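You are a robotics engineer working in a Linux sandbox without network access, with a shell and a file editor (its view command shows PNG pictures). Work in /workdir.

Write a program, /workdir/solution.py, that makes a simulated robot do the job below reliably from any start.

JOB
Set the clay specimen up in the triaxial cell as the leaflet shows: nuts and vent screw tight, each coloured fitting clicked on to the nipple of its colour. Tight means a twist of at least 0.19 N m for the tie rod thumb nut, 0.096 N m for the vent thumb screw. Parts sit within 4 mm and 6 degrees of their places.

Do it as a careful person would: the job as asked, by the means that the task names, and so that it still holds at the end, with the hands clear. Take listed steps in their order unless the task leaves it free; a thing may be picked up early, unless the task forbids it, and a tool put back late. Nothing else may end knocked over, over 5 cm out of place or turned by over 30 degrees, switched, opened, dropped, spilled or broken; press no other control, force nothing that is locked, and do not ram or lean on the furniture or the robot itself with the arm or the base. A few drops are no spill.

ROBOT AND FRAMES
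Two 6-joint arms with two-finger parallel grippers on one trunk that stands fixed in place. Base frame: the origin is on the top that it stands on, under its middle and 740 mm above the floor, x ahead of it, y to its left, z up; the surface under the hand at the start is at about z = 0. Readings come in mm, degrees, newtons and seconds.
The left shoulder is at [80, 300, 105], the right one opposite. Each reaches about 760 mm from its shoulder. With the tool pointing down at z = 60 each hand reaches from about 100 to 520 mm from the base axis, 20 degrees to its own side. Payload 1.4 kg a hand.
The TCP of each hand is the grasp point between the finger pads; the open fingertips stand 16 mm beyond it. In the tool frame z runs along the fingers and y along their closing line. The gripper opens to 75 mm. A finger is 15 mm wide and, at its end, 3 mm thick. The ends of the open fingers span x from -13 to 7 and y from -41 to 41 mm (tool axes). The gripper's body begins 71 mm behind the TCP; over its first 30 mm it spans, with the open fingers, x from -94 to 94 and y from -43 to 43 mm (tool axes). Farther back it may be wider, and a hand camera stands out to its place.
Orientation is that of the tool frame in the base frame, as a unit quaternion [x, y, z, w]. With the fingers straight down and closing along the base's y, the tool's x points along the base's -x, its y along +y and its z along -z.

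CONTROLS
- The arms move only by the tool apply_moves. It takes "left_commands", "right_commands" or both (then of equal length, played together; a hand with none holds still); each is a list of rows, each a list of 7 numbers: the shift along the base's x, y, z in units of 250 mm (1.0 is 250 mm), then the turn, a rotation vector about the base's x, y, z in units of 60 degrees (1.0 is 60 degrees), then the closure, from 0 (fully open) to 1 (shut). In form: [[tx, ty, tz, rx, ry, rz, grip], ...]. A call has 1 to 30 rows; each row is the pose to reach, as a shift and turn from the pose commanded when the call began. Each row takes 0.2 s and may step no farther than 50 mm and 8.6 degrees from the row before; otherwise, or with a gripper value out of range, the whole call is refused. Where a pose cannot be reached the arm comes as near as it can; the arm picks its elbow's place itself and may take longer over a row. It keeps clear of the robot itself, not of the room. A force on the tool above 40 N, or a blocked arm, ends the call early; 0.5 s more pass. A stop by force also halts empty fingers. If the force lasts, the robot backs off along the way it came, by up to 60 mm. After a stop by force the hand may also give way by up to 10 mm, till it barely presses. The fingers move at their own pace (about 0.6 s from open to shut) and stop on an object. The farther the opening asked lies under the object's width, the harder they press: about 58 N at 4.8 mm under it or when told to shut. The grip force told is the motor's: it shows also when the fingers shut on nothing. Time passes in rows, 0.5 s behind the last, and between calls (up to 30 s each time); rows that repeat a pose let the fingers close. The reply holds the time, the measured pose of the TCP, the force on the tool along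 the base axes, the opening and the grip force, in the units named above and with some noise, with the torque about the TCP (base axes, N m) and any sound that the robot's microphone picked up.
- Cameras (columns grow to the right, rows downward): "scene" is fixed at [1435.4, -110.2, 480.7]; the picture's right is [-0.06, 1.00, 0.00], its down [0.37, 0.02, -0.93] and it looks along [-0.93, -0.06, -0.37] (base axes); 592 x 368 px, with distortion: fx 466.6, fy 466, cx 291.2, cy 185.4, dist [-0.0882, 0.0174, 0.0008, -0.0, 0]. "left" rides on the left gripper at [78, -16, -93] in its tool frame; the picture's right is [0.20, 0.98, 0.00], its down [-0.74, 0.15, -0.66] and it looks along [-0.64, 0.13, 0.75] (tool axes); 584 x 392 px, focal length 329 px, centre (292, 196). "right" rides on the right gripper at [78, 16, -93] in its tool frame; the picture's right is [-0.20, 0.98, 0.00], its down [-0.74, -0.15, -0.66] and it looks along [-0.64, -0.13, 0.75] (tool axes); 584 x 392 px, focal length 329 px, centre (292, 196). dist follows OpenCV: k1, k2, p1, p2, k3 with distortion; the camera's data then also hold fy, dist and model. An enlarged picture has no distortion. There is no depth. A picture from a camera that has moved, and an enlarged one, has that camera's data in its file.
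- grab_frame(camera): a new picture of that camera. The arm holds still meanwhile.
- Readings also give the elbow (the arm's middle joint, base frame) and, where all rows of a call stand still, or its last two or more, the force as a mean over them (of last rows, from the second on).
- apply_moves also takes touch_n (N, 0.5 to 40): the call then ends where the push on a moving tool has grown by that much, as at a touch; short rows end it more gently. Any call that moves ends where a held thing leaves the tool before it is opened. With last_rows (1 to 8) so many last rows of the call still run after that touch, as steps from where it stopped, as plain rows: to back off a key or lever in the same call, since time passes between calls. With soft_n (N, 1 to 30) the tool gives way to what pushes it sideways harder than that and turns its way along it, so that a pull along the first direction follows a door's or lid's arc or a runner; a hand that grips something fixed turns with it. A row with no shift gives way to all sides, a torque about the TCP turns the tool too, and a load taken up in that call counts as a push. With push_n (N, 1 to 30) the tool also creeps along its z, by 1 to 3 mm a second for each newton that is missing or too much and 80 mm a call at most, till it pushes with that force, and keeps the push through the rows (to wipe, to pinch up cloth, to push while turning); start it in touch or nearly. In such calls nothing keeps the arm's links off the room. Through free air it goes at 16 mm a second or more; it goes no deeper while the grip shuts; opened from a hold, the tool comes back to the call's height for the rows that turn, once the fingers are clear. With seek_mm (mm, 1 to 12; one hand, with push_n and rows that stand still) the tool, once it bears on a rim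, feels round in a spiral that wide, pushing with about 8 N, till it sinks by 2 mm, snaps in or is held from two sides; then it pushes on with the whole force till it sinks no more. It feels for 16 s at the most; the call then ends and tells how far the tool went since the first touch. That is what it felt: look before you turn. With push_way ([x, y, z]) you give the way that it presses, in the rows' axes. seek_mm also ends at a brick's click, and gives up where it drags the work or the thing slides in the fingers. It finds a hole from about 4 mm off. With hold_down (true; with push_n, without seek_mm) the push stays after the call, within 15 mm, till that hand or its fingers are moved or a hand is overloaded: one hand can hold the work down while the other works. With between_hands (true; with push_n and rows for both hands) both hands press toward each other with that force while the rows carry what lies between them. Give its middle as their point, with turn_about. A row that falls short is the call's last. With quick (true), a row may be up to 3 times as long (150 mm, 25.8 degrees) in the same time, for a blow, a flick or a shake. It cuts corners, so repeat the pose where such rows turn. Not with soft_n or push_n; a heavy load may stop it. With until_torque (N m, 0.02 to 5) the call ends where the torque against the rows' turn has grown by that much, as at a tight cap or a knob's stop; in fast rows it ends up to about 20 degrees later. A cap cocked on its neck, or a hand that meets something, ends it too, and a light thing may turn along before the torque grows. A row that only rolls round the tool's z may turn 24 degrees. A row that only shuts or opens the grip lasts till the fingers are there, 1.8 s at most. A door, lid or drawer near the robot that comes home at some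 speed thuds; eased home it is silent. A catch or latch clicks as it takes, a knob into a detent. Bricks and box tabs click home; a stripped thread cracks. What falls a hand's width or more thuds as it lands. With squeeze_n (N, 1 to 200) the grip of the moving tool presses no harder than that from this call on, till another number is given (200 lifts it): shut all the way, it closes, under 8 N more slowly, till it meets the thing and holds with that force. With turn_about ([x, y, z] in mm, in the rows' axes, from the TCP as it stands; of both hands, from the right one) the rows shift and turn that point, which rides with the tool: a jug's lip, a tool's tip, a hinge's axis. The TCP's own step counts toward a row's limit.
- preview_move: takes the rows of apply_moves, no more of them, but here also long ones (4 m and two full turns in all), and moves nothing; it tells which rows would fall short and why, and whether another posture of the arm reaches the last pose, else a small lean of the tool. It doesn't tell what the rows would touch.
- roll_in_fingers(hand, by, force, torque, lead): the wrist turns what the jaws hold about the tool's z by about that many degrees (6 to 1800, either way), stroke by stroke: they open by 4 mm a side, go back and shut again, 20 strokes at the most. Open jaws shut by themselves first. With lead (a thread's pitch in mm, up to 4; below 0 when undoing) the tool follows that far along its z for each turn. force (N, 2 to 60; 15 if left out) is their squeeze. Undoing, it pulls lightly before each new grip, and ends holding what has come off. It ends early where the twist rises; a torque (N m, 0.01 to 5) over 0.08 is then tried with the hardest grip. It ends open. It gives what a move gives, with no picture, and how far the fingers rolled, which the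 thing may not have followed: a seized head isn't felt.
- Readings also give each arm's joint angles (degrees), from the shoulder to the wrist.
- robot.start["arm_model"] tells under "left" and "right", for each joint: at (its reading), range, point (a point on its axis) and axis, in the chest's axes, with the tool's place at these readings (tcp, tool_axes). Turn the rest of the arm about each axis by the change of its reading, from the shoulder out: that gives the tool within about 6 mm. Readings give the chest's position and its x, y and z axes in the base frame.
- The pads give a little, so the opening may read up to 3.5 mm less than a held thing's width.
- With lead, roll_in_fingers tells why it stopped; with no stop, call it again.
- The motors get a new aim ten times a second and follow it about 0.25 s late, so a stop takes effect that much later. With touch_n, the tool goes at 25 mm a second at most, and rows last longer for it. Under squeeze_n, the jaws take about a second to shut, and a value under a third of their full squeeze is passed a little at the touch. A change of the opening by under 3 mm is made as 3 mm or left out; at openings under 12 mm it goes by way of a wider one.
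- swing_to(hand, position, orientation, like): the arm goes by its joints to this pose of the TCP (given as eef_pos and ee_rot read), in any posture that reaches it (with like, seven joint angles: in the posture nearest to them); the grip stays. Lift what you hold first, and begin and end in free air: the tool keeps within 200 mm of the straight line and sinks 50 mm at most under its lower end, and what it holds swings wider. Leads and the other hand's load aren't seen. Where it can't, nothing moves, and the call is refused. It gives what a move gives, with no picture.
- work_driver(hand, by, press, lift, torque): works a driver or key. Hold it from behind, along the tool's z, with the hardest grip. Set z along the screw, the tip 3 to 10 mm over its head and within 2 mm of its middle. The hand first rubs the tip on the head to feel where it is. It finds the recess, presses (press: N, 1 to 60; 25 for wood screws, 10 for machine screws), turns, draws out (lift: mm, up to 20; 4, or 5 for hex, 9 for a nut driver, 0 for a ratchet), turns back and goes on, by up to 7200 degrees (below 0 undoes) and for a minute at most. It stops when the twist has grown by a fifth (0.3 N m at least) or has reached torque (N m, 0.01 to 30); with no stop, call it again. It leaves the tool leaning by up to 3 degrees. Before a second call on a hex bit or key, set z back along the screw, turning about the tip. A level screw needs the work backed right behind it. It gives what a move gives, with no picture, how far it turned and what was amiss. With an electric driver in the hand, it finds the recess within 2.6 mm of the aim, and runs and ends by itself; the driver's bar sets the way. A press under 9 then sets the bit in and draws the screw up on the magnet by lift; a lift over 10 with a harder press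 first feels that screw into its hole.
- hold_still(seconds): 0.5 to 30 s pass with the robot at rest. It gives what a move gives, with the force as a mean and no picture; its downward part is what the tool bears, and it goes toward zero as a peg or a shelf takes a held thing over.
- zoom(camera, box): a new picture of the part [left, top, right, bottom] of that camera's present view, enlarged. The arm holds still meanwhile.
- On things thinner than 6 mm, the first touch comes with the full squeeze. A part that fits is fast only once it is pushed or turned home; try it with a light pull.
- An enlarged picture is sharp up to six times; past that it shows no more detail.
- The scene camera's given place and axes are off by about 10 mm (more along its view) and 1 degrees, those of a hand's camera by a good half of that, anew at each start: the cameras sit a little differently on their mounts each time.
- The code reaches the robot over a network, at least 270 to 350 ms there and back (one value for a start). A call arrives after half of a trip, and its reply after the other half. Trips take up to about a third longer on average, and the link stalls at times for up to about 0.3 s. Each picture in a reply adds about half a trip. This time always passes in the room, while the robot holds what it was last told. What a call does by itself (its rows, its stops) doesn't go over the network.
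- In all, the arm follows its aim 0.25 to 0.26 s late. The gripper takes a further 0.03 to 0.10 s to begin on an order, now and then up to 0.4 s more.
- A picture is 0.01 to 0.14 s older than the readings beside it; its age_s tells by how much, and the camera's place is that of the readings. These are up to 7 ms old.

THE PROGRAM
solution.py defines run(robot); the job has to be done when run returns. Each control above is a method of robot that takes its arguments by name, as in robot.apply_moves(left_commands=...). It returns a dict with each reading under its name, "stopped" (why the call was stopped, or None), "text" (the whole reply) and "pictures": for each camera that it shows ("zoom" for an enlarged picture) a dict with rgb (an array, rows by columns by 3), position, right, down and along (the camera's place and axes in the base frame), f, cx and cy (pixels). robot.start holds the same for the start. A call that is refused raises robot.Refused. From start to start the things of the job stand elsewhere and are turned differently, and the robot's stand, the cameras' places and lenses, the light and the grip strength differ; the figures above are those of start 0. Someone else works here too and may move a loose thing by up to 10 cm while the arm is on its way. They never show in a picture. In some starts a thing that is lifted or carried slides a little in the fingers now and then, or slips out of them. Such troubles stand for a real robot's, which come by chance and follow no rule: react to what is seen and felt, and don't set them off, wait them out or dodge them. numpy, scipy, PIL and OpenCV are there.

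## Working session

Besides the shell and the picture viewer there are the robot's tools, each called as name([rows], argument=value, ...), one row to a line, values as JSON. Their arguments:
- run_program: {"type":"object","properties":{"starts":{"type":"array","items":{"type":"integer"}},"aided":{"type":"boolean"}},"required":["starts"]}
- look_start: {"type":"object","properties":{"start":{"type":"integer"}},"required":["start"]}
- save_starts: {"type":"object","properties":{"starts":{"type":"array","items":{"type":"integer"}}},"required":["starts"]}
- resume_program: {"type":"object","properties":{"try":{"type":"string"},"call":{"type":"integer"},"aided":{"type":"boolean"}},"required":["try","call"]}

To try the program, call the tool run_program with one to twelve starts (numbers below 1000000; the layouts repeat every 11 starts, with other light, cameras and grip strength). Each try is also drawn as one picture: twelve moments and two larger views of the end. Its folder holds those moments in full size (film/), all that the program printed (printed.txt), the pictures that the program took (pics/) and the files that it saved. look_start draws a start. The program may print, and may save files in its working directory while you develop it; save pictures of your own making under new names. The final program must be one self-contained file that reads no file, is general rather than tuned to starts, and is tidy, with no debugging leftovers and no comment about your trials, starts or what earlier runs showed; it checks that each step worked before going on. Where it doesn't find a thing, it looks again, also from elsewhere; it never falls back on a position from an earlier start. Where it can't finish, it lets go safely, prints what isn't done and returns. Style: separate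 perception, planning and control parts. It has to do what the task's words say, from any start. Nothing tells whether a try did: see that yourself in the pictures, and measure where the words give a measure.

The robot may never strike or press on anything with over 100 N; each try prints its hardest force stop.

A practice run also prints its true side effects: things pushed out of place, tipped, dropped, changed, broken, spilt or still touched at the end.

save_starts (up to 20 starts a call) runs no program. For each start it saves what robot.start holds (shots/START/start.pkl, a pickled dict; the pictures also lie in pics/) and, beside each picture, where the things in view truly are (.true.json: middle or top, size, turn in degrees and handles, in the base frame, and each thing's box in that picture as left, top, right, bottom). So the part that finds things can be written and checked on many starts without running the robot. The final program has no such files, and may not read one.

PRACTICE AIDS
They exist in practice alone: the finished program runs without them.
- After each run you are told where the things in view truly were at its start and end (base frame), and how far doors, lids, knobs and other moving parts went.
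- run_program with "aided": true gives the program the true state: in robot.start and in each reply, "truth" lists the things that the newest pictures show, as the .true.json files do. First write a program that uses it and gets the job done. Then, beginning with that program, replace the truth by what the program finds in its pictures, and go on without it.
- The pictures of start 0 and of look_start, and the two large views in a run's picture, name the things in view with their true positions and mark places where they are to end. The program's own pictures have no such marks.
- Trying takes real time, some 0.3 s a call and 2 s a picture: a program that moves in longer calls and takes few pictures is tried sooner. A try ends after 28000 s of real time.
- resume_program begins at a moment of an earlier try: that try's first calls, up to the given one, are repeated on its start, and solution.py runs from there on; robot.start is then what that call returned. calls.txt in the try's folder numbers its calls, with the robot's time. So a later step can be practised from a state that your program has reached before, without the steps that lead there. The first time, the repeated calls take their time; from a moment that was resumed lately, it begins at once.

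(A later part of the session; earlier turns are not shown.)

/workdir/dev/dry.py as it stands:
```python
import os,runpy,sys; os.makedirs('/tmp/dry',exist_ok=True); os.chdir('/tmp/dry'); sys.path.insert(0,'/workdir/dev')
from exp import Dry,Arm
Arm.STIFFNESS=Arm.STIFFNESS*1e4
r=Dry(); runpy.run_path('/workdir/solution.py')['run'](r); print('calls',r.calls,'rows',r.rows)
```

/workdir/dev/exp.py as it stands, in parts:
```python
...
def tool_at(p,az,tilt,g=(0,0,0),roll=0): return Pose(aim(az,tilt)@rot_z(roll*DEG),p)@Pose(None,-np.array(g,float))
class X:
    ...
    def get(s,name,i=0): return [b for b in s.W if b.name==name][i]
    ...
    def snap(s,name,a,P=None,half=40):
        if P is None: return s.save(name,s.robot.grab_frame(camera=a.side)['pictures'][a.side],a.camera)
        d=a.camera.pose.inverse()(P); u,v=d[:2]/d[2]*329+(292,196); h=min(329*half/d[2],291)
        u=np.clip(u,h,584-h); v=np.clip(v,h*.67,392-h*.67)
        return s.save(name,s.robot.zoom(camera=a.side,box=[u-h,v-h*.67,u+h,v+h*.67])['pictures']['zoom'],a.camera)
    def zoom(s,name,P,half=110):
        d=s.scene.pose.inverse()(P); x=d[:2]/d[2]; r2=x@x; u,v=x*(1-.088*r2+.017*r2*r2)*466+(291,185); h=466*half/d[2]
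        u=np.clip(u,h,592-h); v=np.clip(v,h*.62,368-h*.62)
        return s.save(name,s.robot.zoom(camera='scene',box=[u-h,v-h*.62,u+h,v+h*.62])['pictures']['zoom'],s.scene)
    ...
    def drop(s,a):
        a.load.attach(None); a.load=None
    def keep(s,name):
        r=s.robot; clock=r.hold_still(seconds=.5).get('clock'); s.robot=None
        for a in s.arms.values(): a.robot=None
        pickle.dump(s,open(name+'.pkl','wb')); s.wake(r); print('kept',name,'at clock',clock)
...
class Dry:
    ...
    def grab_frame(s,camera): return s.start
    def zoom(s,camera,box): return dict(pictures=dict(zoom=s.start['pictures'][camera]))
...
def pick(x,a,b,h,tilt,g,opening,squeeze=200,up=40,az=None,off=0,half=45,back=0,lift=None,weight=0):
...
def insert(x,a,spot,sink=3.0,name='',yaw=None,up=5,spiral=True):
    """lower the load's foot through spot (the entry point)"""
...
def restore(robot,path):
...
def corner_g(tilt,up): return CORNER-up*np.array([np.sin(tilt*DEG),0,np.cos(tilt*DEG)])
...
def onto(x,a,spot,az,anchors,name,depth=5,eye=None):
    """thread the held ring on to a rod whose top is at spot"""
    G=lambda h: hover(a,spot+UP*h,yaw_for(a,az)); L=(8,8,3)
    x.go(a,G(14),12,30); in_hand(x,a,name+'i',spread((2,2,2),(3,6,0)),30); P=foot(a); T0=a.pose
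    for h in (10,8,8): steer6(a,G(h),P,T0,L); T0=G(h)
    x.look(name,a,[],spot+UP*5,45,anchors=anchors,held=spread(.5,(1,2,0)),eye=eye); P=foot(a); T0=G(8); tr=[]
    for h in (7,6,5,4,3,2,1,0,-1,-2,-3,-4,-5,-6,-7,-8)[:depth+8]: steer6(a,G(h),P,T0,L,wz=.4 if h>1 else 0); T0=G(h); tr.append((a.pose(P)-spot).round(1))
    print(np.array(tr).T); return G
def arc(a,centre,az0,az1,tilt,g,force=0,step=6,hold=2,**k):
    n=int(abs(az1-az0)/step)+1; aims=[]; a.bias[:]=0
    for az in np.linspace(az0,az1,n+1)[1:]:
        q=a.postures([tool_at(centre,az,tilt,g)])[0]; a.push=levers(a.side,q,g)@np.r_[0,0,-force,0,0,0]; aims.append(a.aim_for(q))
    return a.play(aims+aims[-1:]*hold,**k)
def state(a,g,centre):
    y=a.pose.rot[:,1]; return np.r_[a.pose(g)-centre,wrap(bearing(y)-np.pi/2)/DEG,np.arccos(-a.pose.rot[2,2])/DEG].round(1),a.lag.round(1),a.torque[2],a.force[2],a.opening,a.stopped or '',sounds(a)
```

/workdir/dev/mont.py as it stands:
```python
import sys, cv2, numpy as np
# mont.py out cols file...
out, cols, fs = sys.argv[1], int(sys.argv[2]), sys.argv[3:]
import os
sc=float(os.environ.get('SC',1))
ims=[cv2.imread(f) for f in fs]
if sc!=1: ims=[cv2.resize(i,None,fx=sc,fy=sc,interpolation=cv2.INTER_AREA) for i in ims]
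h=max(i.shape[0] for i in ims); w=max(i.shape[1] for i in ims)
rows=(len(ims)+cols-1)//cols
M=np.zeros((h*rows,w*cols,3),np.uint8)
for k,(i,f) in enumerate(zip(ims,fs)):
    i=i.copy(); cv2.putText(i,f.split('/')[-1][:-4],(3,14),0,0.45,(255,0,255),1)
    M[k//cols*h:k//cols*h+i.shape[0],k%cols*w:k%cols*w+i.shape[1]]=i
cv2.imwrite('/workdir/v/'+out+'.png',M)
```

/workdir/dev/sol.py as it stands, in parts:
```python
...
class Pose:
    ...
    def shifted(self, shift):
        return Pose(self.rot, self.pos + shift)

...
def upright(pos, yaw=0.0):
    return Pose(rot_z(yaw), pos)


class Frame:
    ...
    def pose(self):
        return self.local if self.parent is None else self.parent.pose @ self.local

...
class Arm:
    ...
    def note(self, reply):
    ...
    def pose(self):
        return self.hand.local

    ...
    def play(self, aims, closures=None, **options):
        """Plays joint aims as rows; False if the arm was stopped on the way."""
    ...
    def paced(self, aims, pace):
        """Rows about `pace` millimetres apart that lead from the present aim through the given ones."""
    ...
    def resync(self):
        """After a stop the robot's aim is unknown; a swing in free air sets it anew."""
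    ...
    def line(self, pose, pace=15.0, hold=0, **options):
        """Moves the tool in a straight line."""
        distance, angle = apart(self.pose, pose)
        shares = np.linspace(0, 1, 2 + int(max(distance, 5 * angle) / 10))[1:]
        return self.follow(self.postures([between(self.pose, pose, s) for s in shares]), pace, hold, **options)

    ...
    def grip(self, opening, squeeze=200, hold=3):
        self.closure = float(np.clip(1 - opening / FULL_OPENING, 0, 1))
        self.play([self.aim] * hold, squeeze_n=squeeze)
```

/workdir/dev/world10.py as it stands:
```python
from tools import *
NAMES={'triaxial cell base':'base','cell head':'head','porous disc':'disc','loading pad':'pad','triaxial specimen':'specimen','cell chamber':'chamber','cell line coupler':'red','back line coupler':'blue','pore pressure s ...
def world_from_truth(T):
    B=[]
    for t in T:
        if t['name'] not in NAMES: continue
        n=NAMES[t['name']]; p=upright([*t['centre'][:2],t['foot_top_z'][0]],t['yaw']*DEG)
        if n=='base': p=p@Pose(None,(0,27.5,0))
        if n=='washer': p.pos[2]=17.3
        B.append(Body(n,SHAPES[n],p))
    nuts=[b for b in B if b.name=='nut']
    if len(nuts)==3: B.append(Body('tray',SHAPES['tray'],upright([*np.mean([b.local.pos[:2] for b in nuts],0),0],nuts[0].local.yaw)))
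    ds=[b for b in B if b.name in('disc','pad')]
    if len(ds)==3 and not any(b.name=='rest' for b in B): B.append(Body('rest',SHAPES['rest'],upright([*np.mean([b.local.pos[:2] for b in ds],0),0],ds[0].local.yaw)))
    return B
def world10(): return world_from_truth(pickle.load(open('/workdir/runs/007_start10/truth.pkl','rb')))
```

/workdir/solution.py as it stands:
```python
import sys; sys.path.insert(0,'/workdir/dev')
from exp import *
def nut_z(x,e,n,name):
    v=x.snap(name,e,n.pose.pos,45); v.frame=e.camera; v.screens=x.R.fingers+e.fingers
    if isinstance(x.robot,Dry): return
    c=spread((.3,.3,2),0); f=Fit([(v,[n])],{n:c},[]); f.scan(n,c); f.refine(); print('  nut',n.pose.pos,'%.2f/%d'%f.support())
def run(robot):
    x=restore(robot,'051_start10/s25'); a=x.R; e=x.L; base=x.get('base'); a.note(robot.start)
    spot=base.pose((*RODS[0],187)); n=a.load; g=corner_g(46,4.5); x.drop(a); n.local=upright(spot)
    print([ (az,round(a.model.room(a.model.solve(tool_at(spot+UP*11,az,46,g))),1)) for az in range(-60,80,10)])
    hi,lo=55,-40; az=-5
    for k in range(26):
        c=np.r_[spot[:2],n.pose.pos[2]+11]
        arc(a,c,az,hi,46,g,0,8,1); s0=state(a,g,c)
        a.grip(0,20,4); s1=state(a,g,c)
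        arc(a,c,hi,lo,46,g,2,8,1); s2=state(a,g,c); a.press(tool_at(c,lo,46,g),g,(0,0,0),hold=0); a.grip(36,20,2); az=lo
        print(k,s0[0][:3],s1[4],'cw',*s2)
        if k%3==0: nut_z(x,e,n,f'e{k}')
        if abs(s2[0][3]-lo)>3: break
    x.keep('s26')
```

resume_program(try="051_start10", call=922)

```text
start 10: the program crashed; ended at 1356 s after 3 calls; force stops 0; side effects: tx nut1 is still touched; picture: runs/052_start10/film.png
truly, at the start (base frame, mm): triaxial cell base middle [409.0, -94.0, 99.0], turned 145.0 degrees; porous disc middle [815.0, -264.0, 20.0], turned 128.0 degrees; porous disc middle [772.0, -209.0, 20.0], turned 128.0 degrees; triaxial specimen middle [648.0, -73.0, 38.0], turned 166.0 degrees; loading pad middle [729.0, -154.0, 24.0], turned 128.0 degrees; cell chamber middle [545.0, -268.0, 71.0], turned 119.0 degrees; cell head middle [668.0, -375.0, 18.0], turned 141.0 degrees; loading ram middle [123.0, 129.0, 53.0], turned 121.0 degrees; tie rod thumb nut middle [217.0, -26.0, 16.0], turned 121.0 degrees; tie rod thumb nut middle [186.0, 25.0, 16.0], turned 121.0 degrees; tie rod thumb nut middle [155.0, 76.0, 16.0], turned 121.0 degrees; vent thumb screw middle [183.0, 166.0, 35.0], turned 121.0 degrees; cell line coupler middle [400.0, 222.0, 17.0], turned 120.0 degrees; back line coupler middle [493.0, 89.0, 17.0], turned 119.0 degrees; pore pressure sensor middle [453.0, 174.0, 25.0], turned 161.0 degrees; leaflet middle [466.0, -519.0, 133.0], turned 124.0 degrees
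truly, at the end (base frame, mm): triaxial cell base middle [408.0, -94.0, 99.0], turned 145.0 degrees; porous disc middle [393.0, -117.0, 42.0], turned -168.0 degrees; porous disc middle [394.0, -118.0, 126.0], turned 175.0 degrees; triaxial specimen middle [391.0, -118.0, 84.0], turned 113.0 degrees; loading pad middle [393.0, -117.0, 138.0], turned 176.0 degrees; cell chamber middle [392.0, -117.0, 93.0], turned 152.0 degrees; cell head middle [392.0, -116.0, 182.0], turned 145.0 degrees; tie rod washer middle [359.0, -165.0, 179.0], turned 92.0 degrees; loading ram middle [123.0, 128.0, 53.0], turned 123.0 degrees; tie rod thumb nut middle [359.0, -164.0, 195.0], turned 41.0 degrees; tie rod thumb nut middle [155.0, 76.0, 16.0], turned 121.0 degrees; vent thumb screw middle [183.0, 165.0, 35.0], turned 121.0 degrees; cell line coupler middle [494.0, -64.0, 44.0], turned 86.0 degrees; back line coupler middle [452.0, -34.0, 44.0], turned 110.0 degrees; pore pressure sensor middle [409.0, -3.0, 52.0], turned 141.0 degrees; fittings rack middle [200.0, 68.0, 19.0], turned 121.0 degrees
[(-60, -21.3), (-50, -9.9), (-40, 1.8), (-30, 12.8), (-20, 22.4), (-10, 29.9), (0, 35.4), (10, 38.9), (20, 40.6), (30, 40.6), (40, 38.9), (50, 35.5), (60, 30.0), (70, 22.3)]
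Traceback (most recent call last):
  File "solution.py", line 16, in run
    arc(a,c,hi,lo,46,g,2,8,1); s2=state(a,g,c); a.press(tool_at(c,lo,46,g),g,(0,0,0),hold=0); a.grip(36,20,2); az=lo
    ~~~^^^^^^^^^^^^^^^^^^^^^^
  File "/workdir/dev/exp.py", line 284, in arc
    return a.play(aims+aims[-1:]*hold,**k)
           ~~~~~~^^^^^^^^^^^^^^^^^^^^^^^^^
  File "/workdir/dev/sol.py", line 1012, in play
    self.note(self.robot.apply_moves(**{self.side + '_commands': rows}, **options))
              ~~~~~~~~~~~~~~~~~~~~~~^^^^^^^^^^^^^^^^^^^^^^^^^^^^^^^^^^^^^^^^^^^^^^
Refused: row 1 steps farther than a row can; nothing moved
```

```bash
cd /workdir; cat runs/052_start10/printed.txt
```

```text
[(-60, -21.3), (-50, -9.9), (-40, 1.8), (-30, 12.8), (-20, 22.4), (-10, 29.9), (0, 35.4), (10, 38.9), (20, 40.6), (30, 40.6), (40, 38.9), (50, 35.5), (60, 30.0), (70, 22.3)]
Traceback (most recent call last):
  File "solution.py", line 16, in run
    arc(a,c,hi,lo,46,g,2,8,1); s2=state(a,g,c); a.press(tool_at(c,lo,46,g),g,(0,0,0),hold=0); a.grip(36,20,2); az=lo
    ~~~^^^^^^^^^^^^^^^^^^^^^^
  File "/workdir/dev/exp.py", line 284, in arc
    return a.play(aims+aims[-1:]*hold,**k)
           ~~~~~~^^^^^^^^^^^^^^^^^^^^^^^^^
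  File "/workdir/dev/sol.py", line 1012, in play
    self.note(self.robot.apply_moves(**{self.side + '_commands': rows}, **options))
              ~~~~~~~~~~~~~~~~~~~~~~^^^^^^^^^^^^^^^^^^^^^^^^^^^^^^^^^^^^^^^^^^^^^^
Refused: row 1 steps farther than a row can; nothing moved
```

```bash
cd /workdir; python3 - <<'EOF'
import re
s=open('dev/exp.py').read()
s=s.replace("return a.play(aims+aims[-1:]*hold,**k)","rows=a.paced(aims,5.5*step); return a.play(rows+rows[-1:]*hold,**k)")
open('dev/exp.py','w').write(s)
s=open('solution.py').read()
s=s.replace("    hi,lo=55,-40; az=-5\n","    hi,lo=70,-35; az=-5\n    for to in (20,40,55,70,85,70,40):\n        arc(a,spot+UP*11,az,to,46,g,0,8,3); az=to; print(*state(a,g,spot+UP*11),a.joints.round(0))\n")
open('solution.py','w').write(s)
EOF
python3 dev/dry.py | head -2
```

```text
[(-60, -21.3), (-50, -9.9), (-40, 1.8), (-30, 12.8), (-20, 22.4), (-10, 29.9), (0, 35.4), (10, 38.9), (20, 40.6), (30, 40.6), (40, 38.9), (50, 35.5), (60, 30.0), (70, 22.3)]
[ 0.2 -0.5  0.1 19.9 46. ] [ 0. -0.  0.  0.  0.  0.] 0.0 0.6 36.0  [''] [ 23. -14. 108.  46.  91.   2.]
```

resume_program(try="051_start10", call=922)

```text
start 10: the program ran to its end; ended at 1719 s after 147 calls; force stops 0; side effects: none; picture: runs/053_start10/film.png
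truly, at the start (base frame, mm): triaxial cell base middle [409.0, -94.0, 99.0], turned 145.0 degrees; porous disc middle [815.0, -264.0, 20.0], turned 128.0 degrees; porous disc middle [772.0, -209.0, 20.0], turned 128.0 degrees; triaxial specimen middle [648.0, -73.0, 38.0], turned 166.0 degrees; loading pad middle [729.0, -154.0, 24.0], turned 128.0 degrees; cell chamber middle [545.0, -268.0, 71.0], turned 119.0 degrees; cell head middle [668.0, -375.0, 18.0], turned 141.0 degrees; loading ram middle [123.0, 129.0, 53.0], turned 121.0 degrees; tie rod thumb nut middle [217.0, -26.0, 16.0], turned 121.0 degrees; tie rod thumb nut middle [186.0, 25.0, 16.0], turned 121.0 degrees; tie rod thumb nut middle [155.0, 76.0, 16.0], turned 121.0 degrees; vent thumb screw middle [183.0, 166.0, 35.0], turned 121.0 degrees; cell line coupler middle [400.0, 222.0, 17.0], turned 120.0 degrees; back line coupler middle [493.0, 89.0, 17.0], turned 119.0 degrees; pore pressure sensor middle [453.0, 174.0, 25.0], turned 161.0 degrees; leaflet middle [466.0, -519.0, 133.0], turned 124.0 degrees
truly, at the end (base frame, mm): triaxial cell base middle [408.0, -94.0, 99.0], turned 145.0 degrees; porous disc middle [393.0, -117.0, 42.0], turned -168.0 degrees; porous disc middle [394.0, -118.0, 126.0], turned 175.0 degrees; triaxial specimen middle [391.0, -118.0, 84.0], turned 113.0 degrees; loading pad middle [393.0, -117.0, 138.0], turned 176.0 degrees; cell chamber middle [393.0, -117.0, 93.0], turned 152.0 degrees; cell head middle [392.0, -117.0, 186.0], turned 145.0 degrees; tie rod washer middle [359.0, -165.0, 177.0], turned 91.0 degrees; loading ram middle [123.0, 128.0, 53.0], turned 123.0 degrees; tie rod thumb nut middle [359.0, -164.0, 187.0], turned -131.0 degrees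; tie rod thumb nut middle [155.0, 76.0, 16.0], turned 121.0 degrees; vent thumb screw middle [183.0, 165.0, 35.0], turned 121.0 degrees; cell line coupler middle [494.0, -64.0, 44.0], turned 86.0 degrees; back line coupler middle [452.0, -34.0, 44.0], turned 110.0 degrees; pore pressure sensor middle [409.0, -3.0, 52.0], turned 141.0 degrees; fittings rack middle [200.0, 68.0, 19.0], turned 121.0 degrees
1.6  2.  -2. ] 26.1 cw [ -0.4  -1.3  -1.3 -34.9  46.3] [-0.2  0.1  0.4  0.  -1.6  0.1] 0.06 0.0 26.1  []
  nut [ 360.24 -164.    184.52] 0.98/96
7 [-1.4  2.5 -2.9] 25.5 cw [  0.1  -0.8  -1.6 -34.6  46.5] [-0.3  0.5 -0.2  1.  -1.6  0.6] 0.05 1.2 25.5  []
8 [-1.7  2.5 -2.3] 26.1 cw [ -0.1  -1.9  -1.3 -34.9  46.4] [-0.2  0.3  0.2  0.3 -1.7  0.3] 0.04 3.8 26.1  []
9 [-1.5  1.2 -2.9] 25.5 cw [ -0.8  -0.3  -1.  -34.7  46.4] [-0.4  0.4  0.1  0.4 -1.6  0.3] 0.06 5.1 25.5  []
  nut [ 360.31 -164.03  183.51] 0.98/99
10 [-1.8  1.7 -3.1] 26.1 cw [ -0.8  -0.4  -1.2 -34.7  46.4] [-0.4  0.3  0.1  0.4 -1.7  0.3] 0.09 3.0 26.1  []
11 [-2.   1.1 -3. ] 25.8 cw [ -1.2  -0.2  -3.2 -34.7  45.9] [-0.3  0.2 -0.   0.4 -1.2  0.3] 0.08 -0.2 25.5  []
12 [-1.7  1.8 -3.2] 26.1 cw [ -0.6  -0.9  -1.6 -34.8  46.3] [-0.3  0.4 -0.   0.5 -1.5  0.2] 0.04 2.2 26.1  []
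  nut [ 360.39 -164.07  182.39] 1.00/98
13 [-0.9  2.5 -2.8] 25.5 cw [  0.2  -1.5  -1.3 -35.2  46.5] [-0.2  0.2  0.2  0.3 -1.8 -0.2] 0.0 3.1 25.5  []
14 [-1.5  1.5 -3.1] 26.1 cw [ -0.8  -0.3  -1.6 -34.8  46.3] [-0.4  0.3  0.1  0.3 -1.5  0.1] -0.01 3.6 26.1  []
15 [-1.   1.6 -2.7] 25.5 cw [ -1.2  -0.4  -2.2 -34.8  46.1] [-0.3  0.3  0.1  0.3 -1.4  0.1] 0.01 2.0 25.5  []
  nut [ 360.49 -164.1   181.26] 1.00/93
16 [-0.7  1.2 -1.8] 26.1 cw [ -0.5  -1.4  -1.8 -35.1  46.3] [-0.2  0.3  0.1  0.4 -1.5 -0.1] 0.05 2.0 26.1  []
17 [-1.7  1.5 -2.2] 25.5 cw [ -1.   -0.3  -2.2 -34.9  46.1] [-0.3  0.1  0.3  0.1 -1.4  0.1] 0.03 0.2 25.5  []
18 [-1.9  2.  -3.4] 26.1 cw [ -0.7  -0.3  -1.6 -34.9  46.3] [-0.4  0.3  0.1  0.3 -1.5 -0. ] 0.03 1.8 26.1  []
  nut [ 360.52 -164.13  180.12] 0.99/93
19 [-0.9  0.4 -2.3] 25.5 cw [ -1.2  -0.8  -1.1 -35.2  45.9] [-0.1  0.2  0.5 -0.1 -1.1 -0.2] -0.08 3.9 25.5  []
20 [-1.2  0.5 -3.2] 26.1 cw [ -1.1  -0.2  -2.7 -34.2  45.9] [-0.2  0.4 -0.1  0.7 -1.1  0.9] 0.14 -0.7 26.1  []
21 [-1.7  1.3 -3.8] 25.8 cw [  1.3  -2.1  -1.3 -35.1  46.7] [-0.1  0.1  0.3  0.5 -2.   0.2] 0.07 0.3 25.5  []
  nut [ 360.56 -164.17  179.23] 0.97/99
22 [-1.5  1.7 -2.4] 26.1 cw [  0.5  -1.4  -1.5 -34.7  46.7] [-0.2  0.4 -0.2  0.9 -1.8  0.6] 0.12 -0.3 25.8  []
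23 [-1.8  0.6 -3.1] 26.1 cw [ -0.7  -0.5  -2.2 -34.3  46.2] [-0.3  0.5 -0.3  0.9 -1.3  0.8] 0.1 0.7 26.1  []
24 [-1.5  1.5 -2.5] 25.5 cw [ -0.2  -0.8  -1.9 -34.1  46.3] [-0.3  0.4 -0.1  0.9 -1.5  1.2] 0.13 0.9 25.8  []
  nut [ 360.55 -164.15  178.79] 0.98/90
25 [-1.9  0.7 -3.4] 25.8 cw [  0.2  -1.6  -2.8 -34.4  46.4] [-0.1  0.4 -0.3  1.  -1.5  1. ] 0.23 0.9 25.8  []
kept s26 at clock 1718.4
```

```bash
cd /workdir; head -30 runs/053_start10/printed.txt
```

```text
[(-60, -21.3), (-50, -9.9), (-40, 1.8), (-30, 12.8), (-20, 22.4), (-10, 29.9), (0, 35.4), (10, 38.9), (20, 40.6), (30, 40.6), (40, 38.9), (50, 35.5), (60, 30.0), (70, 22.3)]
[-1.8  1.4 -3.5 19.9 45.7] [-0.9  0.  -0.6  0.2 -1.3 -0.2] -0.03 0.54 35.7  [] [ 24. -14. 109.  46.  92.   2.]
[-2.8  1.6 -3.5 39.9 46.2] [-0.9  1.1 -1.8  1.3 -1.3 -0.3] -0.03 -2.02 35.7  [] [ 17. -14. 108.  47.  72. -17.]
[-1.7  1.5 -2.2 55.  46.4] [-0.5  1.2 -1.8  1.7 -0.6 -0.3] -0.03 -2.29 35.7  [] [ 12.  -9. 104.  54.  59. -34.]
[-1.8  1.4 -2.7 69.7 46.2] [-0.5  1.6 -2.4  2.3 -0.7 -0.8] -0.06 -0.97 35.7  [] [  9.  -3.  96.  65.  49. -52.]
[-2.1  1.  -2.8 84.9 46.2] [-0.1  1.6 -2.7  2.3 -0.1 -0.4] 0.0 -1.93 35.7  [] [  7.   6.  85.  81.  43. -73.]
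[ 0.3  0.1 -0.7 70.2 46.6] [-0.1  1.  -1.5  1.7  0.1  0.2] 0.02 1.8 35.7  [] [  8.  -2.  95.  65.  48. -53.]
[-0.3 -0.  -1.9 40.2 46.5] [-0.4  0.7 -1.3  1.3 -0.5  0.3] 0.04 1.61 35.7  [] [ 16. -13. 108.  47.  72. -18.]
0 [-2.3  1.2 -3. ] 26.1 cw [ -1.3   0.1  -1.8 -34.6  46.4] [-0.5  0.4 -0.2  0.5 -1.7  0.2] 0.04 5.0 26.1  []
  nut [ 359.96 -163.93  186.68] 0.95/90
1 [-1.1  1.1 -2.6] 25.5 cw [ -1.4  -0.1  -2.1 -34.6  46.6] [-0.6  0.4 -0.2  0.5 -1.9  0.2] 0.04 1.0 25.5  []
2 [-1.7  1.2 -2.8] 26.1 cw [ -1.   -0.1  -1.9 -34.6  46.4] [-0.5  0.4 -0.1  0.6 -1.7  0.3] 0.06 -0.2 26.1  []
3 [-2.2  1.3 -2.5] 25.5 cw [ -1.1   0.   -2.1 -34.8  46.3] [-0.4  0.4 -0.1  0.4 -1.5  0. ] 0.06 -0.1 25.5  []
  nut [ 360.14 -163.96  185.6 ] 0.99/93
4 [-1.7  2.2 -2.5] 26.1 cw [ -0.2  -1.3  -1.2 -35.   46.4] [-0.3  0.3  0.2  0.3 -1.7  0.1] 0.0 0.1 26.1  []
5 [-2.2  2.4 -2.7] 25.5 cw [ -1.    0.1  -1.9 -34.7  46.4] [-0.5  0.3  0.   0.4 -1.6  0.1] 0.06 3.4 25.5  []
6 [-1.6  2.  -2. ] 26.1 cw [ -0.4  -1.3  -1.3 -34.9  46.3] [-0.2  0.1  0.4  0.  -1.6  0.1] 0.06 0.0 26.1  []
  nut [ 360.24 -164.    184.52] 0.98/96
7 [-1.4  2.5 -2.9] 25.5 cw [  0.1  -0.8  -1.6 -34.6  46.5] [-0.3  0.5 -0.2  1.  -1.6  0.6] 0.05 1.2 25.5  []
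8 [-1.7  2.5 -2.3] 26.1 cw [ -0.1  -1.9  -1.3 -34.9  46.4] [-0.2  0.3  0.2  0.3 -1.7  0.3] 0.04 3.8 26.1  []
9 [-1.5  1.2 -2.9] 25.5 cw [ -0.8  -0.3  -1.  -34.7  46.4] [-0.4  0.4  0.1  0.4 -1.6  0.3] 0.06 5.1 25.5  []
  nut [ 360.31 -164.03  183.51] 0.98/99
10 [-1.8  1.7 -3.1] 26.1 cw [ -0.8  -0.4  -1.2 -34.7  46.4] [-0.4  0.3  0.1  0.4 -1.7  0.3] 0.09 3.0 26.1  []
11 [-2.   1.1 -3. ] 25.8 cw [ -1.2  -0.2  -3.2 -34.7  45.9] [-0.3  0.2 -0.   0.4 -1.2  0.3] 0.08 -0.2 25.5  []
12 [-1.7  1.8 -3.2] 26.1 cw [ -0.6  -0.9  -1.6 -34.8  46.3] [-0.3  0.4 -0.   0.5 -1.5  0.2] 0.04 2.2 26.1  []
  nut [ 360.39 -164.07  182.39] 1.00/98
13 [-0.9  2.5 -2.8] 25.5 cw [  0.2  -1.5  -1.3 -35.2  46.5] [-0.2  0.2  0.2  0.3 -1.8 -0.2] 0.0 3.1 25.5  []
14 [-1.5  1.5 -3.1] 26.1 cw [ -0.8  -0.3  -1.6 -34.8  46.3] [-0.4  0.3  0.1  0.3 -1.5  0.1] -0.01 3.6 26.1  []
15 [-1.   1.6 -2.7] 25.5 cw [ -1.2  -0.4  -2.2 -34.8  46.1] [-0.3  0.3  0.1  0.3 -1.4  0.1] 0.01 2.0 25.5  []
  nut [ 360.49 -164.1   181.26] 1.00/93
```

```bash
cd /workdir; ls -l --time-style=full-iso runs/053_start10 | awk '{print $7,$9}'; grep -n zoom runs/053_start10/calls.txt | tail -9; for r in 009 020 034 041; do ls -l --time-style=full-iso runs/${r}_start*/ | awk '{print $7,$9}' | sort | sed -n '3p;$p'; head -1 runs/${r}_start*/calls.txt; tail -1 runs/${r}_start*/calls.txt; done
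```

```text
 
00:00:00.000000000 calls.txt
09:35:39.242712677 e0.png
09:40:20.250724529 e12.png
09:41:34.450727659 e15.png
09:42:44.986730634 e18.png
09:43:59.934733795 e21.png
09:45:11.414736810 e24.png
09:36:51.262715714 e3.png
09:38:05.910718863 e6.png
09:39:11.838721643 e9.png
09:46:11.094739327 film
00:00:00.000000000 film.png
09:45:11.420195701 log.pkl
09:45:11.395536953 pics
09:45:31.100393717 printed.txt
09:45:31.100393717 s26.pkl
09:35:05.502930985 solution.py
935:935 1376.6 s zoom
951:951 1417.0 s zoom
967:967 1458.5 s zoom
983:983 1498.1 s zoom
999:999 1537.8 s zoom
1015:1015 1579.6 s zoom
1031:1031 1621.4 s zoom
1047:1047 1662.9 s zoom
1063:1063 1703.5 s zoom
 
05:39:57.974116221 film
==> runs/009_start10/calls.txt <==
1 0.2 s zoom

==> runs/009_start21/calls.txt <==
1 0.2 s zoom
00:00:00.000000000 film.png
06:49:09.854291341 film
1 1.6 s apply_moves
204 306.7 s zoom
00:00:00.000000000 film.png
07:46:22.806436137 film
1 1.6 s apply_moves
358 540.6 s hold_still
00:00:00.000000000 film.png
08:13:54.378505798 film
1 1.6 s apply_moves
703 1025.2 s hold_stilltail: option used in invalid context -- 1
```

```bash
cd /workdir; cat > solution.py <<'EOF'
import sys; sys.path.insert(0,'/workdir/dev')
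from exp import *
def truth(x,e,P,word='nut'):
    if isinstance(x.robot,Dry): return
    r=x.robot.grab_frame(camera='left'); T=r['truth']; T=T['things'] if isinstance(T,dict) else T
    return [(t['name'][-6:],t['centre'],t['yaw']) for t in T if word in t['name'] and t['centre'][2]>150]
def run(robot):
    x=restore(robot,'053_start10/s26'); a=x.R; e=x.L; base=x.get('base'); a.note(robot.start)
    spot=base.pose((*RODS[0],179)); g=corner_g(46,4.5); c=spot+UP*12.5; az=-35
    print(truth(x,e,spot))
    for sq in (20,30,30,45,45,200,200,200):
        arc(a,c,az,40,46,g,0,8,0); a.grip(0,sq,5); print(sq,a.squeeze,a.opening)
        for f,t in ((40,15),(15,-10)):
            ok=arc(a,c,f,t,46,g,0,6,2); print('   ',*state(a,g,c))
            if not ok: break
        az=state(a,g,c)[0][3]; a.grip(38,sq,2); print('    ',truth(x,e,spot))
        if not ok: a.line(a.pose.shifted(UP*25)); a.resync(); a.line(tool_at(c,az,46,g))
EOF
python3 dev/dry.py | tail -1
```

```text
calls 40 rows 227
```

resume_program(try="053_start10", call=1069, aided=true)

```text
start 10: the program ran to its end; ended at 1811 s after 49 calls; force stops 0; side effects: none; picture: runs/054_start10/film.png
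truly, at the start (base frame, mm): triaxial cell base middle [409.0, -94.0, 99.0], turned 145.0 degrees; porous disc middle [815.0, -264.0, 20.0], turned 128.0 degrees; porous disc middle [772.0, -209.0, 20.0], turned 128.0 degrees; triaxial specimen middle [648.0, -73.0, 38.0], turned 166.0 degrees; loading pad middle [729.0, -154.0, 24.0], turned 128.0 degrees; cell chamber middle [545.0, -268.0, 71.0], turned 119.0 degrees; cell head middle [668.0, -375.0, 18.0], turned 141.0 degrees; loading ram middle [123.0, 129.0, 53.0], turned 121.0 degrees; tie rod thumb nut middle [217.0, -26.0, 16.0], turned 121.0 degrees; tie rod thumb nut middle [186.0, 25.0, 16.0], turned 121.0 degrees; tie rod thumb nut middle [155.0, 76.0, 16.0], turned 121.0 degrees; vent thumb screw middle [183.0, 166.0, 35.0], turned 121.0 degrees; cell line coupler middle [400.0, 222.0, 17.0], turned 120.0 degrees; back line coupler middle [493.0, 89.0, 17.0], turned 119.0 degrees; pore pressure sensor middle [453.0, 174.0, 25.0], turned 161.0 degrees; leaflet middle [466.0, -519.0, 133.0], turned 124.0 degrees
truly, at the end (base frame, mm): triaxial cell base middle [408.0, -94.0, 99.0], turned 145.0 degrees; porous disc middle [393.0, -117.0, 42.0], turned -168.0 degrees; porous disc middle [394.0, -118.0, 126.0], turned 175.0 degrees; triaxial specimen middle [391.0, -118.0, 84.0], turned 113.0 degrees; loading pad middle [393.0, -117.0, 138.0], turned 176.0 degrees; cell chamber middle [393.0, -116.0, 93.0], turned 152.0 degrees; cell head middle [392.0, -117.0, 186.0], turned 145.0 degrees; tie rod washer middle [358.0, -165.0, 177.0], turned 90.0 degrees; loading ram middle [123.0, 128.0, 53.0], turned 123.0 degrees; tie rod thumb nut middle [359.0, -164.0, 187.0], turned -131.0 degrees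; tie rod thumb nut middle [155.0, 76.0, 16.0], turned 121.0 degrees; vent thumb screw middle [183.0, 165.0, 35.0], turned 121.0 degrees; cell line coupler middle [494.0, -64.0, 44.0], turned 86.0 degrees; back line coupler middle [452.0, -34.0, 44.0], turned 110.0 degrees; pore pressure sensor middle [409.0, -3.0, 52.0], turned 141.0 degrees; fittings rack middle [200.0, 68.0, 19.0], turned 121.0 degrees
[('mb nut', [359.0, -164.0, 187.0], -131.0)]
20 15.6 25.8
    [-0.7 -0.1 -2.9 15.8 46.3] [-0.4  0.5 -1.3  1.1 -0.3  1. ] 0.09 0.14 26.1  []
    [-0.   0.  -2.7 -9.2 46. ] [-0.3 -0.1 -0.5  0.5 -0.2  1. ] 0.15 -0.2 26.1  []
     [('mb nut', [359.0, -164.0, 187.0], -131.0)]
30 26.3 25.5
    [ 1.   0.2 -2.8 16.1 46.5] [-0.4  0.2 -1.1  1.3 -0.4  1.4] 0.15 0.27 25.8  []
    [ 0.8 -0.1 -3.  -8.8 46.2] [-0.2  0.1 -0.9  1.1  0.   1.6] 0.2 -0.46 25.8  []
     [('mb nut', [359.0, -164.0, 187.0], -131.0)]
30 31.3 25.5
    [ 0.2  0.2 -2.3 16.3 46.5] [-0.4  0.4 -1.2  1.3 -0.2  1.6] 0.17 -0.06 25.8  []
    [-0.   0.3 -2.5 -9.  46.1] [-0.4 -0.1 -0.6  0.6 -0.3  1.2] 0.26 -0.03 25.8  []
     [('mb nut', [359.0, -164.0, 187.0], -131.0)]
45 41.9 25.5
    [ 0.3  0.1 -2.5 16.4 46.5] [-0.3  0.4 -1.2  1.3 -0.1  1.7] 0.33 -0.18 25.8  []
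    [-0.8  0.2 -2.7 -8.6 46.2] [-0.4  0.3 -1.   0.9 -0.   1.7] 0.33 0.28 25.8  []
     [('mb nut', [359.0, -164.0, 187.0], -131.0)]
45 42.1 25.5
    [ 0.1 -0.2 -3.3 16.2 46.3] [-0.3  0.4 -1.3  1.2 -0.   1.5] 0.31 -0.07 25.8  []
    [-0.9  0.1 -3.2 -8.6 46.1] [-0.4  0.3 -1.1  1.  -0.   1.6] 0.33 0.0 25.8  []
     [('mb nut', [359.0, -164.0, 187.0], -131.0)]
200 53.1 25.5
    [ 0.2  0.2 -3.3 16.4 46.3] [-0.4  0.3 -1.2  1.2 -0.2  1.7] 0.38 -0.19 25.8  []
    [-1.2  0.1 -3.  -8.5 45.9] [-0.4  0.2 -0.8  0.6  0.1  1.8] 0.42 0.0 25.8  []
     [('mb nut', [359.0, -164.0, 187.0], -131.0)]
200 53.0 25.5
    [ 0.5  0.1 -2.5 16.5 46.6] [-0.4  0.4 -1.3  1.4 -0.1  1.9] 0.35 0.11 25.8  []
    [-0.8  0.3 -2.4 -8.4 46. ] [-0.3  0.2 -0.8  0.8  0.2  1.8] 0.47 0.09 25.8  []
     [('mb nut', [359.0, -164.0, 187.0], -131.0)]
200 52.8 25.5
    [ 0.7  0.3 -2.5 16.7 46.6] [-0.3  0.4 -1.3  1.5  0.1  2. ] 0.37 0.12 25.8  []
    [-1.   0.4 -2.5 -8.1 45.9] [-0.3  0.2 -0.8  0.7  0.3  2.2] 0.45 0.07 25.8  []
     [('mb nut', [359.0, -164.0, 187.0], -131.0)]
```

```bash
cd /workdir; head -12 runs/054_start10/printed.txt
```

```text
[('mb nut', [359.0, -164.0, 187.0], -131.0)]
20 15.6 25.8
    [-0.7 -0.1 -2.9 15.8 46.3] [-0.4  0.5 -1.3  1.1 -0.3  1. ] 0.09 0.14 26.1  []
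    [-0.   0.  -2.7 -9.2 46. ] [-0.3 -0.1 -0.5  0.5 -0.2  1. ] 0.15 -0.2 26.1  []
     [('mb nut', [359.0, -164.0, 187.0], -131.0)]
30 26.3 25.5
    [ 1.   0.2 -2.8 16.1 46.5] [-0.4  0.2 -1.1  1.3 -0.4  1.4] 0.15 0.27 25.8  []
    [ 0.8 -0.1 -3.  -8.8 46.2] [-0.2  0.1 -0.9  1.1  0.   1.6] 0.2 -0.46 25.8  []
     [('mb nut', [359.0, -164.0, 187.0], -131.0)]
30 31.3 25.5
    [ 0.2  0.2 -2.3 16.3 46.5] [-0.4  0.4 -1.2  1.3 -0.2  1.6] 0.17 -0.06 25.8  []
    [-0.   0.3 -2.5 -9.  46.1] [-0.4 -0.1 -0.6  0.6 -0.3  1.2] 0.26 -0.03 25.8  []
```

```bash
cd /workdir; R=runs/053_start10; python3 dev/mont.py m 3 $R/e0.png $R/e9.png $R/e18.png $R/e21.png $R/e24.png runs/054_start10/pics/$(ls runs/054_start10/pics | grep png | tail -1); ls runs/054_start10/pics | tail -3
```

```text
1206_left.png
1212_left.json
1212_left.png
```

View /workdir/v/m.png

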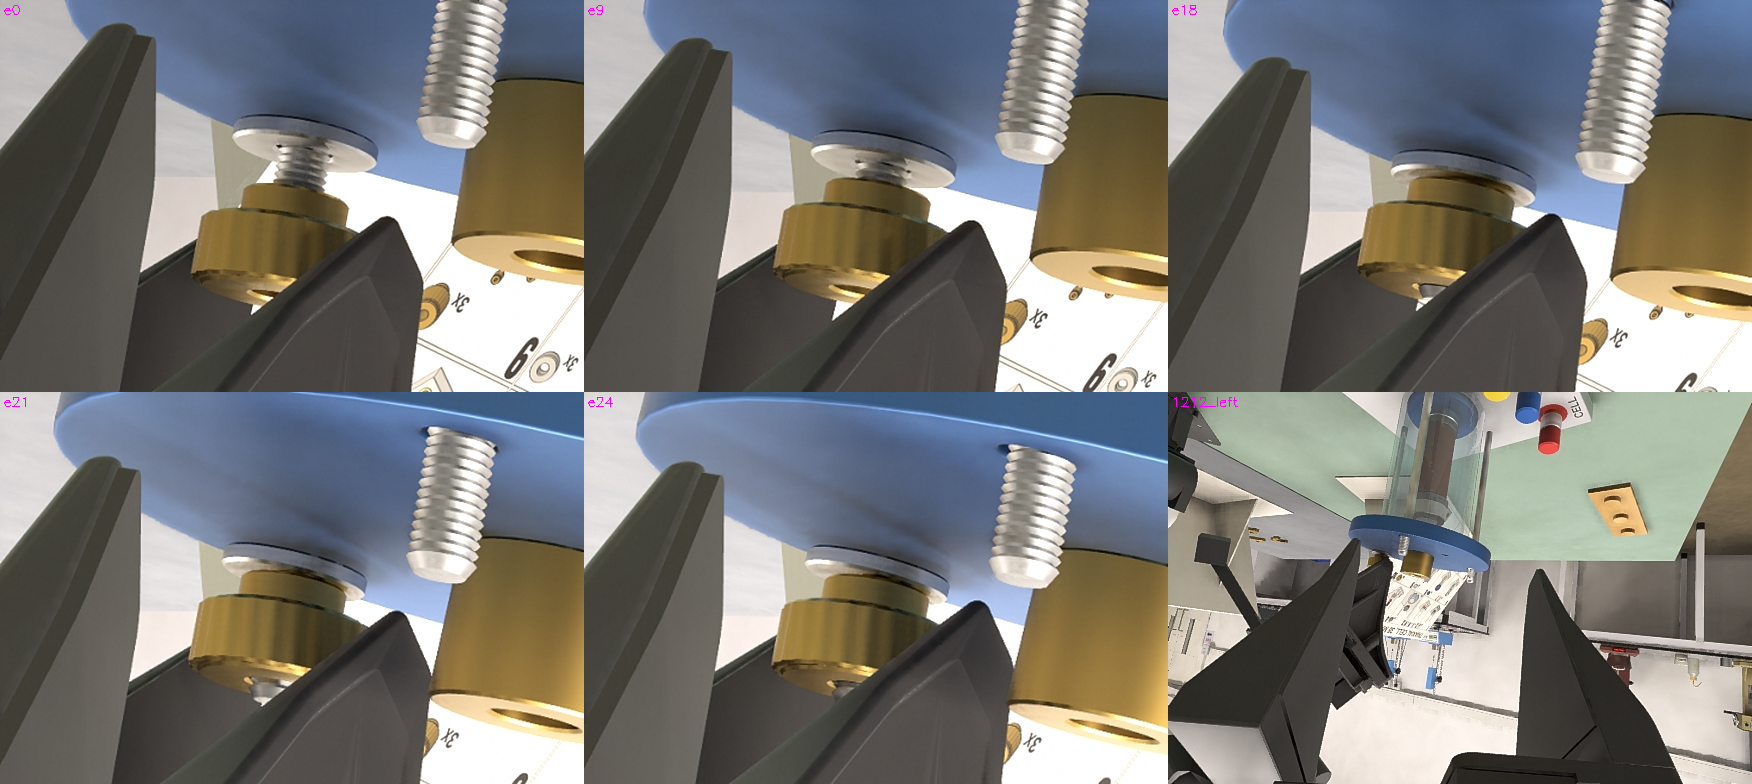

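View /workdir/runs/054_start10/film.png

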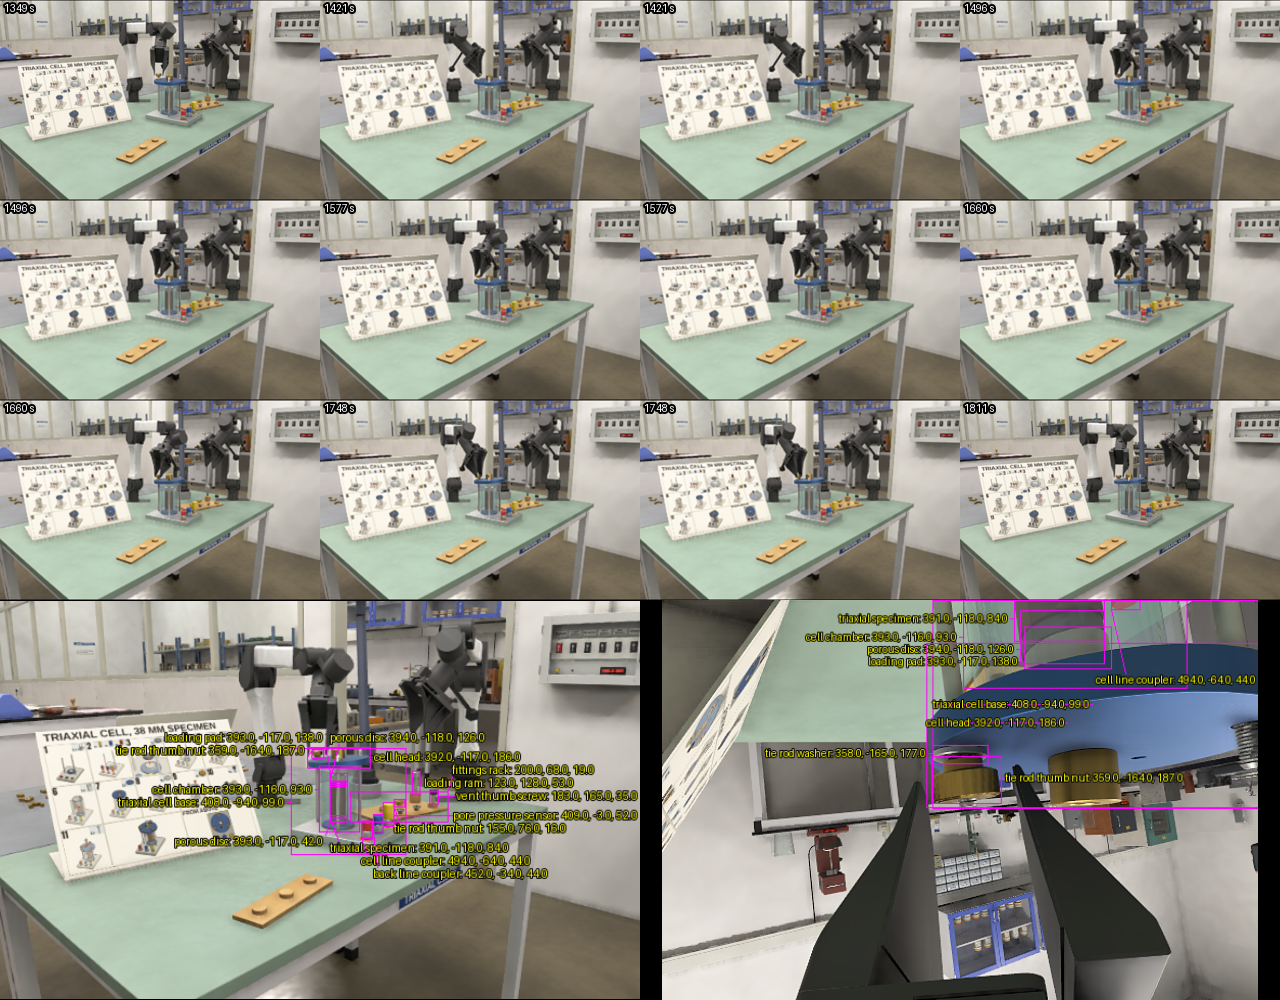

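```bash
cd /workdir
cat > solution.py <<'EOF'
import sys; sys.path.insert(0,'/workdir/dev')
from exp import *
def run(robot):
    x=restore(robot,'051_start10/s25'); a=x.R; e=x.L; base=x.get('base'); a.note(robot.start)
    ch=x.get('chamber'); head=x.get('head'); anch=[base,ch,head]
    n=a.load; x.drop(a); n.local=upright(base.pose((*RODS[0],187))); a.line(a.pose.shifted(UP*30),15)
    s=x.get('vent screw'); print(s.pose.pos); a.grip(40)
    pick(x,a,s,40,45,corner_g(45,4.5),40,20,up=25,back=10,half=45,lift=25)
    x.snap('held',a,s.pose((0,0,20)),45)
    spot=head.pose((*VENT_HOLE,13))
    G=onto(x,a,spot,30,anch,'v0',eye=e,depth=8); x.zoom('z1',spot+UP*20,60); x.snap('e1',e,spot+UP*20,50); x.snap('h1',a,spot+UP*15,50); x.keep('s27')
EOF
python3 dev/dry.py | tail -3
```

```text
 [ 6.7  5.8  4.9  4.   3.   2.   1.   0.  -1.  -2.  -3.  -4.  -5.  -6.  -6.9 -7.9]]
kept s27 at clock 0.0
calls 29 rows 100
```

resume_program(try="051_start10", call=922)

```text
start 10: the program crashed; ended at 1371 s after 12 calls; force stops 0; side effects: none; picture: runs/055_start10/film.png
truly, at the start (base frame, mm): triaxial cell base middle [409.0, -94.0, 99.0], turned 145.0 degrees; porous disc middle [815.0, -264.0, 20.0], turned 128.0 degrees; porous disc middle [772.0, -209.0, 20.0], turned 128.0 degrees; triaxial specimen middle [648.0, -73.0, 38.0], turned 166.0 degrees; loading pad middle [729.0, -154.0, 24.0], turned 128.0 degrees; cell chamber middle [545.0, -268.0, 71.0], turned 119.0 degrees; cell head middle [668.0, -375.0, 18.0], turned 141.0 degrees; loading ram middle [123.0, 129.0, 53.0], turned 121.0 degrees; tie rod thumb nut middle [217.0, -26.0, 16.0], turned 121.0 degrees; tie rod thumb nut middle [186.0, 25.0, 16.0], turned 121.0 degrees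; tie rod thumb nut middle [155.0, 76.0, 16.0], turned 121.0 degrees; vent thumb screw middle [183.0, 166.0, 35.0], turned 121.0 degrees; cell line coupler middle [400.0, 222.0, 17.0], turned 120.0 degrees; back line coupler middle [493.0, 89.0, 17.0], turned 119.0 degrees; pore pressure sensor middle [453.0, 174.0, 25.0], turned 161.0 degrees; leaflet middle [466.0, -519.0, 133.0], turned 124.0 degrees
truly, at the end (base frame, mm): triaxial cell base middle [408.0, -94.0, 99.0], turned 145.0 degrees; porous disc middle [393.0, -117.0, 42.0], turned -168.0 degrees; porous disc middle [394.0, -118.0, 126.0], turned 175.0 degrees; triaxial specimen middle [391.0, -118.0, 84.0], turned 113.0 degrees; loading pad middle [393.0, -117.0, 138.0], turned 176.0 degrees; cell chamber middle [392.0, -117.0, 93.0], turned 152.0 degrees; cell head middle [392.0, -116.0, 182.0], turned 145.0 degrees; tie rod washer middle [359.0, -165.0, 179.0], turned 92.0 degrees; loading ram middle [123.0, 128.0, 53.0], turned 123.0 degrees; tie rod thumb nut middle [359.0, -164.0, 195.0], turned 42.0 degrees; tie rod thumb nut middle [155.0, 76.0, 16.0], turned 121.0 degrees; vent thumb screw middle [183.0, 165.0, 35.0], turned 121.0 degrees; cell line coupler middle [494.0, -64.0, 44.0], turned 86.0 degrees; back line coupler middle [452.0, -34.0, 44.0], turned 110.0 degrees; pore pressure sensor middle [409.0, -3.0, 52.0], turned 141.0 degrees; fittings rack middle [200.0, 68.0, 19.0], turned 121.0 degrees
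[183. 166.  12.]
  best az [  1.15 110.    17.71  35.74]
STOP go out of reach
  look pickvent14 hand [0. 0. 0. 0. 0. 0.] sd [2.56 2.56 2.55] ['0.00/0', '0.98/116']
  look pickvent14 vent screw [-3.65 -1.46 -0.    0.   -0.   -0.  ] sd [0.2  0.19 0.  ] ['0.00/0', '0.98/116']
at vent screw pos [297.72  29.8  184.38] err [ 109.36 -127.71  121.61] [ -2.33   1.77 -59.8 ] lag [0. 0. 0. 0. 0. 0.] F [-0.1  0.3  1.1] T [-0.04  0.01 -0.01] w 39.6 0.1 out of reach
gripped pos [296.67  30.92 182.6 ] err [ 108.31 -126.59  119.83] [ -2.3    1.63 -59.31] lag [-0.2   0.02 -0.46  0.49  0.12  0.3 ] F [ 0.24 -0.22  0.21] T [-0.01  0.01  0.01] w 0.0 40.4 
lifted pos [295.44  30.1  203.79] err [-1.22 -0.82 -3.81] [-0.28  0.14  0.21] lag [-0.16  0.3  -1.05  0.66  0.08  0.17] F [-1.67 -2.22 -2.52] T [ 0.18 -0.13  0.03] w 0.0 41.2 
Traceback (most recent call last):
  File "solution.py", line 11, in run
    G=onto(x,a,spot,30,anch,'v0',eye=e,depth=8); x.zoom('z1',spot+UP*20,60); x.snap('e1',e,spot+UP*20,50); x.snap('h1',a,spot+UP*15,50); x.keep('s27')
  File "/workdir/dev/exp.py", line 275, in onto
    x.go(a,G(14),12,30); in_hand(x,a,name+'i',spread((2,2,2),(3,6,0)),30); P=foot(a); T0=a.pose
    ~~~~^^^^^^^^^^^^^^^
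  File "/workdir/dev/exp.py", line 26, in go
    sp=s.space(a); q=a.postures([pose])[0]; g=sp.gap(a.posture,50),sp.gap(q,50); assert min(g)>1,g
                     ~~~~~~~~~~^^^^^^^^
  File "/workdir/dev/sol.py", line 1052, in postures
    raise Trouble(f'the {self.side} arm does not reach that far')
sol.Trouble: the right arm does not reach that far
```

```bash
cd /workdir; R=runs/055_start10; python3 dev/mont.py m 3 $R/held.png $R/v0_ho.png $R/v0_eo.png $R/z1.png $R/e1.png $R/h1.png
```

```text
[ WARN:0@0.011] global loadsave.cpp:275 findDecoder imread_('runs/055_start10/v0_ho.png'): can't open/read file: check file path/integrity
[ WARN:0@0.011] global loadsave.cpp:275 findDecoder imread_('runs/055_start10/v0_eo.png'): can't open/read file: check file path/integrity
[ WARN:0@0.011] global loadsave.cpp:275 findDecoder imread_('runs/055_start10/z1.png'): can't open/read file: check file path/integrity
[ WARN:0@0.011] global loadsave.cpp:275 findDecoder imread_('runs/055_start10/e1.png'): can't open/read file: check file path/integrity
[ WARN:0@0.011] global loadsave.cpp:275 findDecoder imread_('runs/055_start10/h1.png'): can't open/read file: check file path/integrity
Traceback (most recent call last):
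  File "/workdir/dev/mont.py", line 8, in <module>
    h=max(i.shape[0] for i in ims); w=max(i.shape[1] for i in ims)
  File "/workdir/dev/mont.py", line 8, in <genexpr>
    h=max(i.shape[0] for i in ims); w=max(i.shape[1] for i in ims)
          ^^^^^^^
AttributeError: 'NoneType' object has no attribute 'shape'
```

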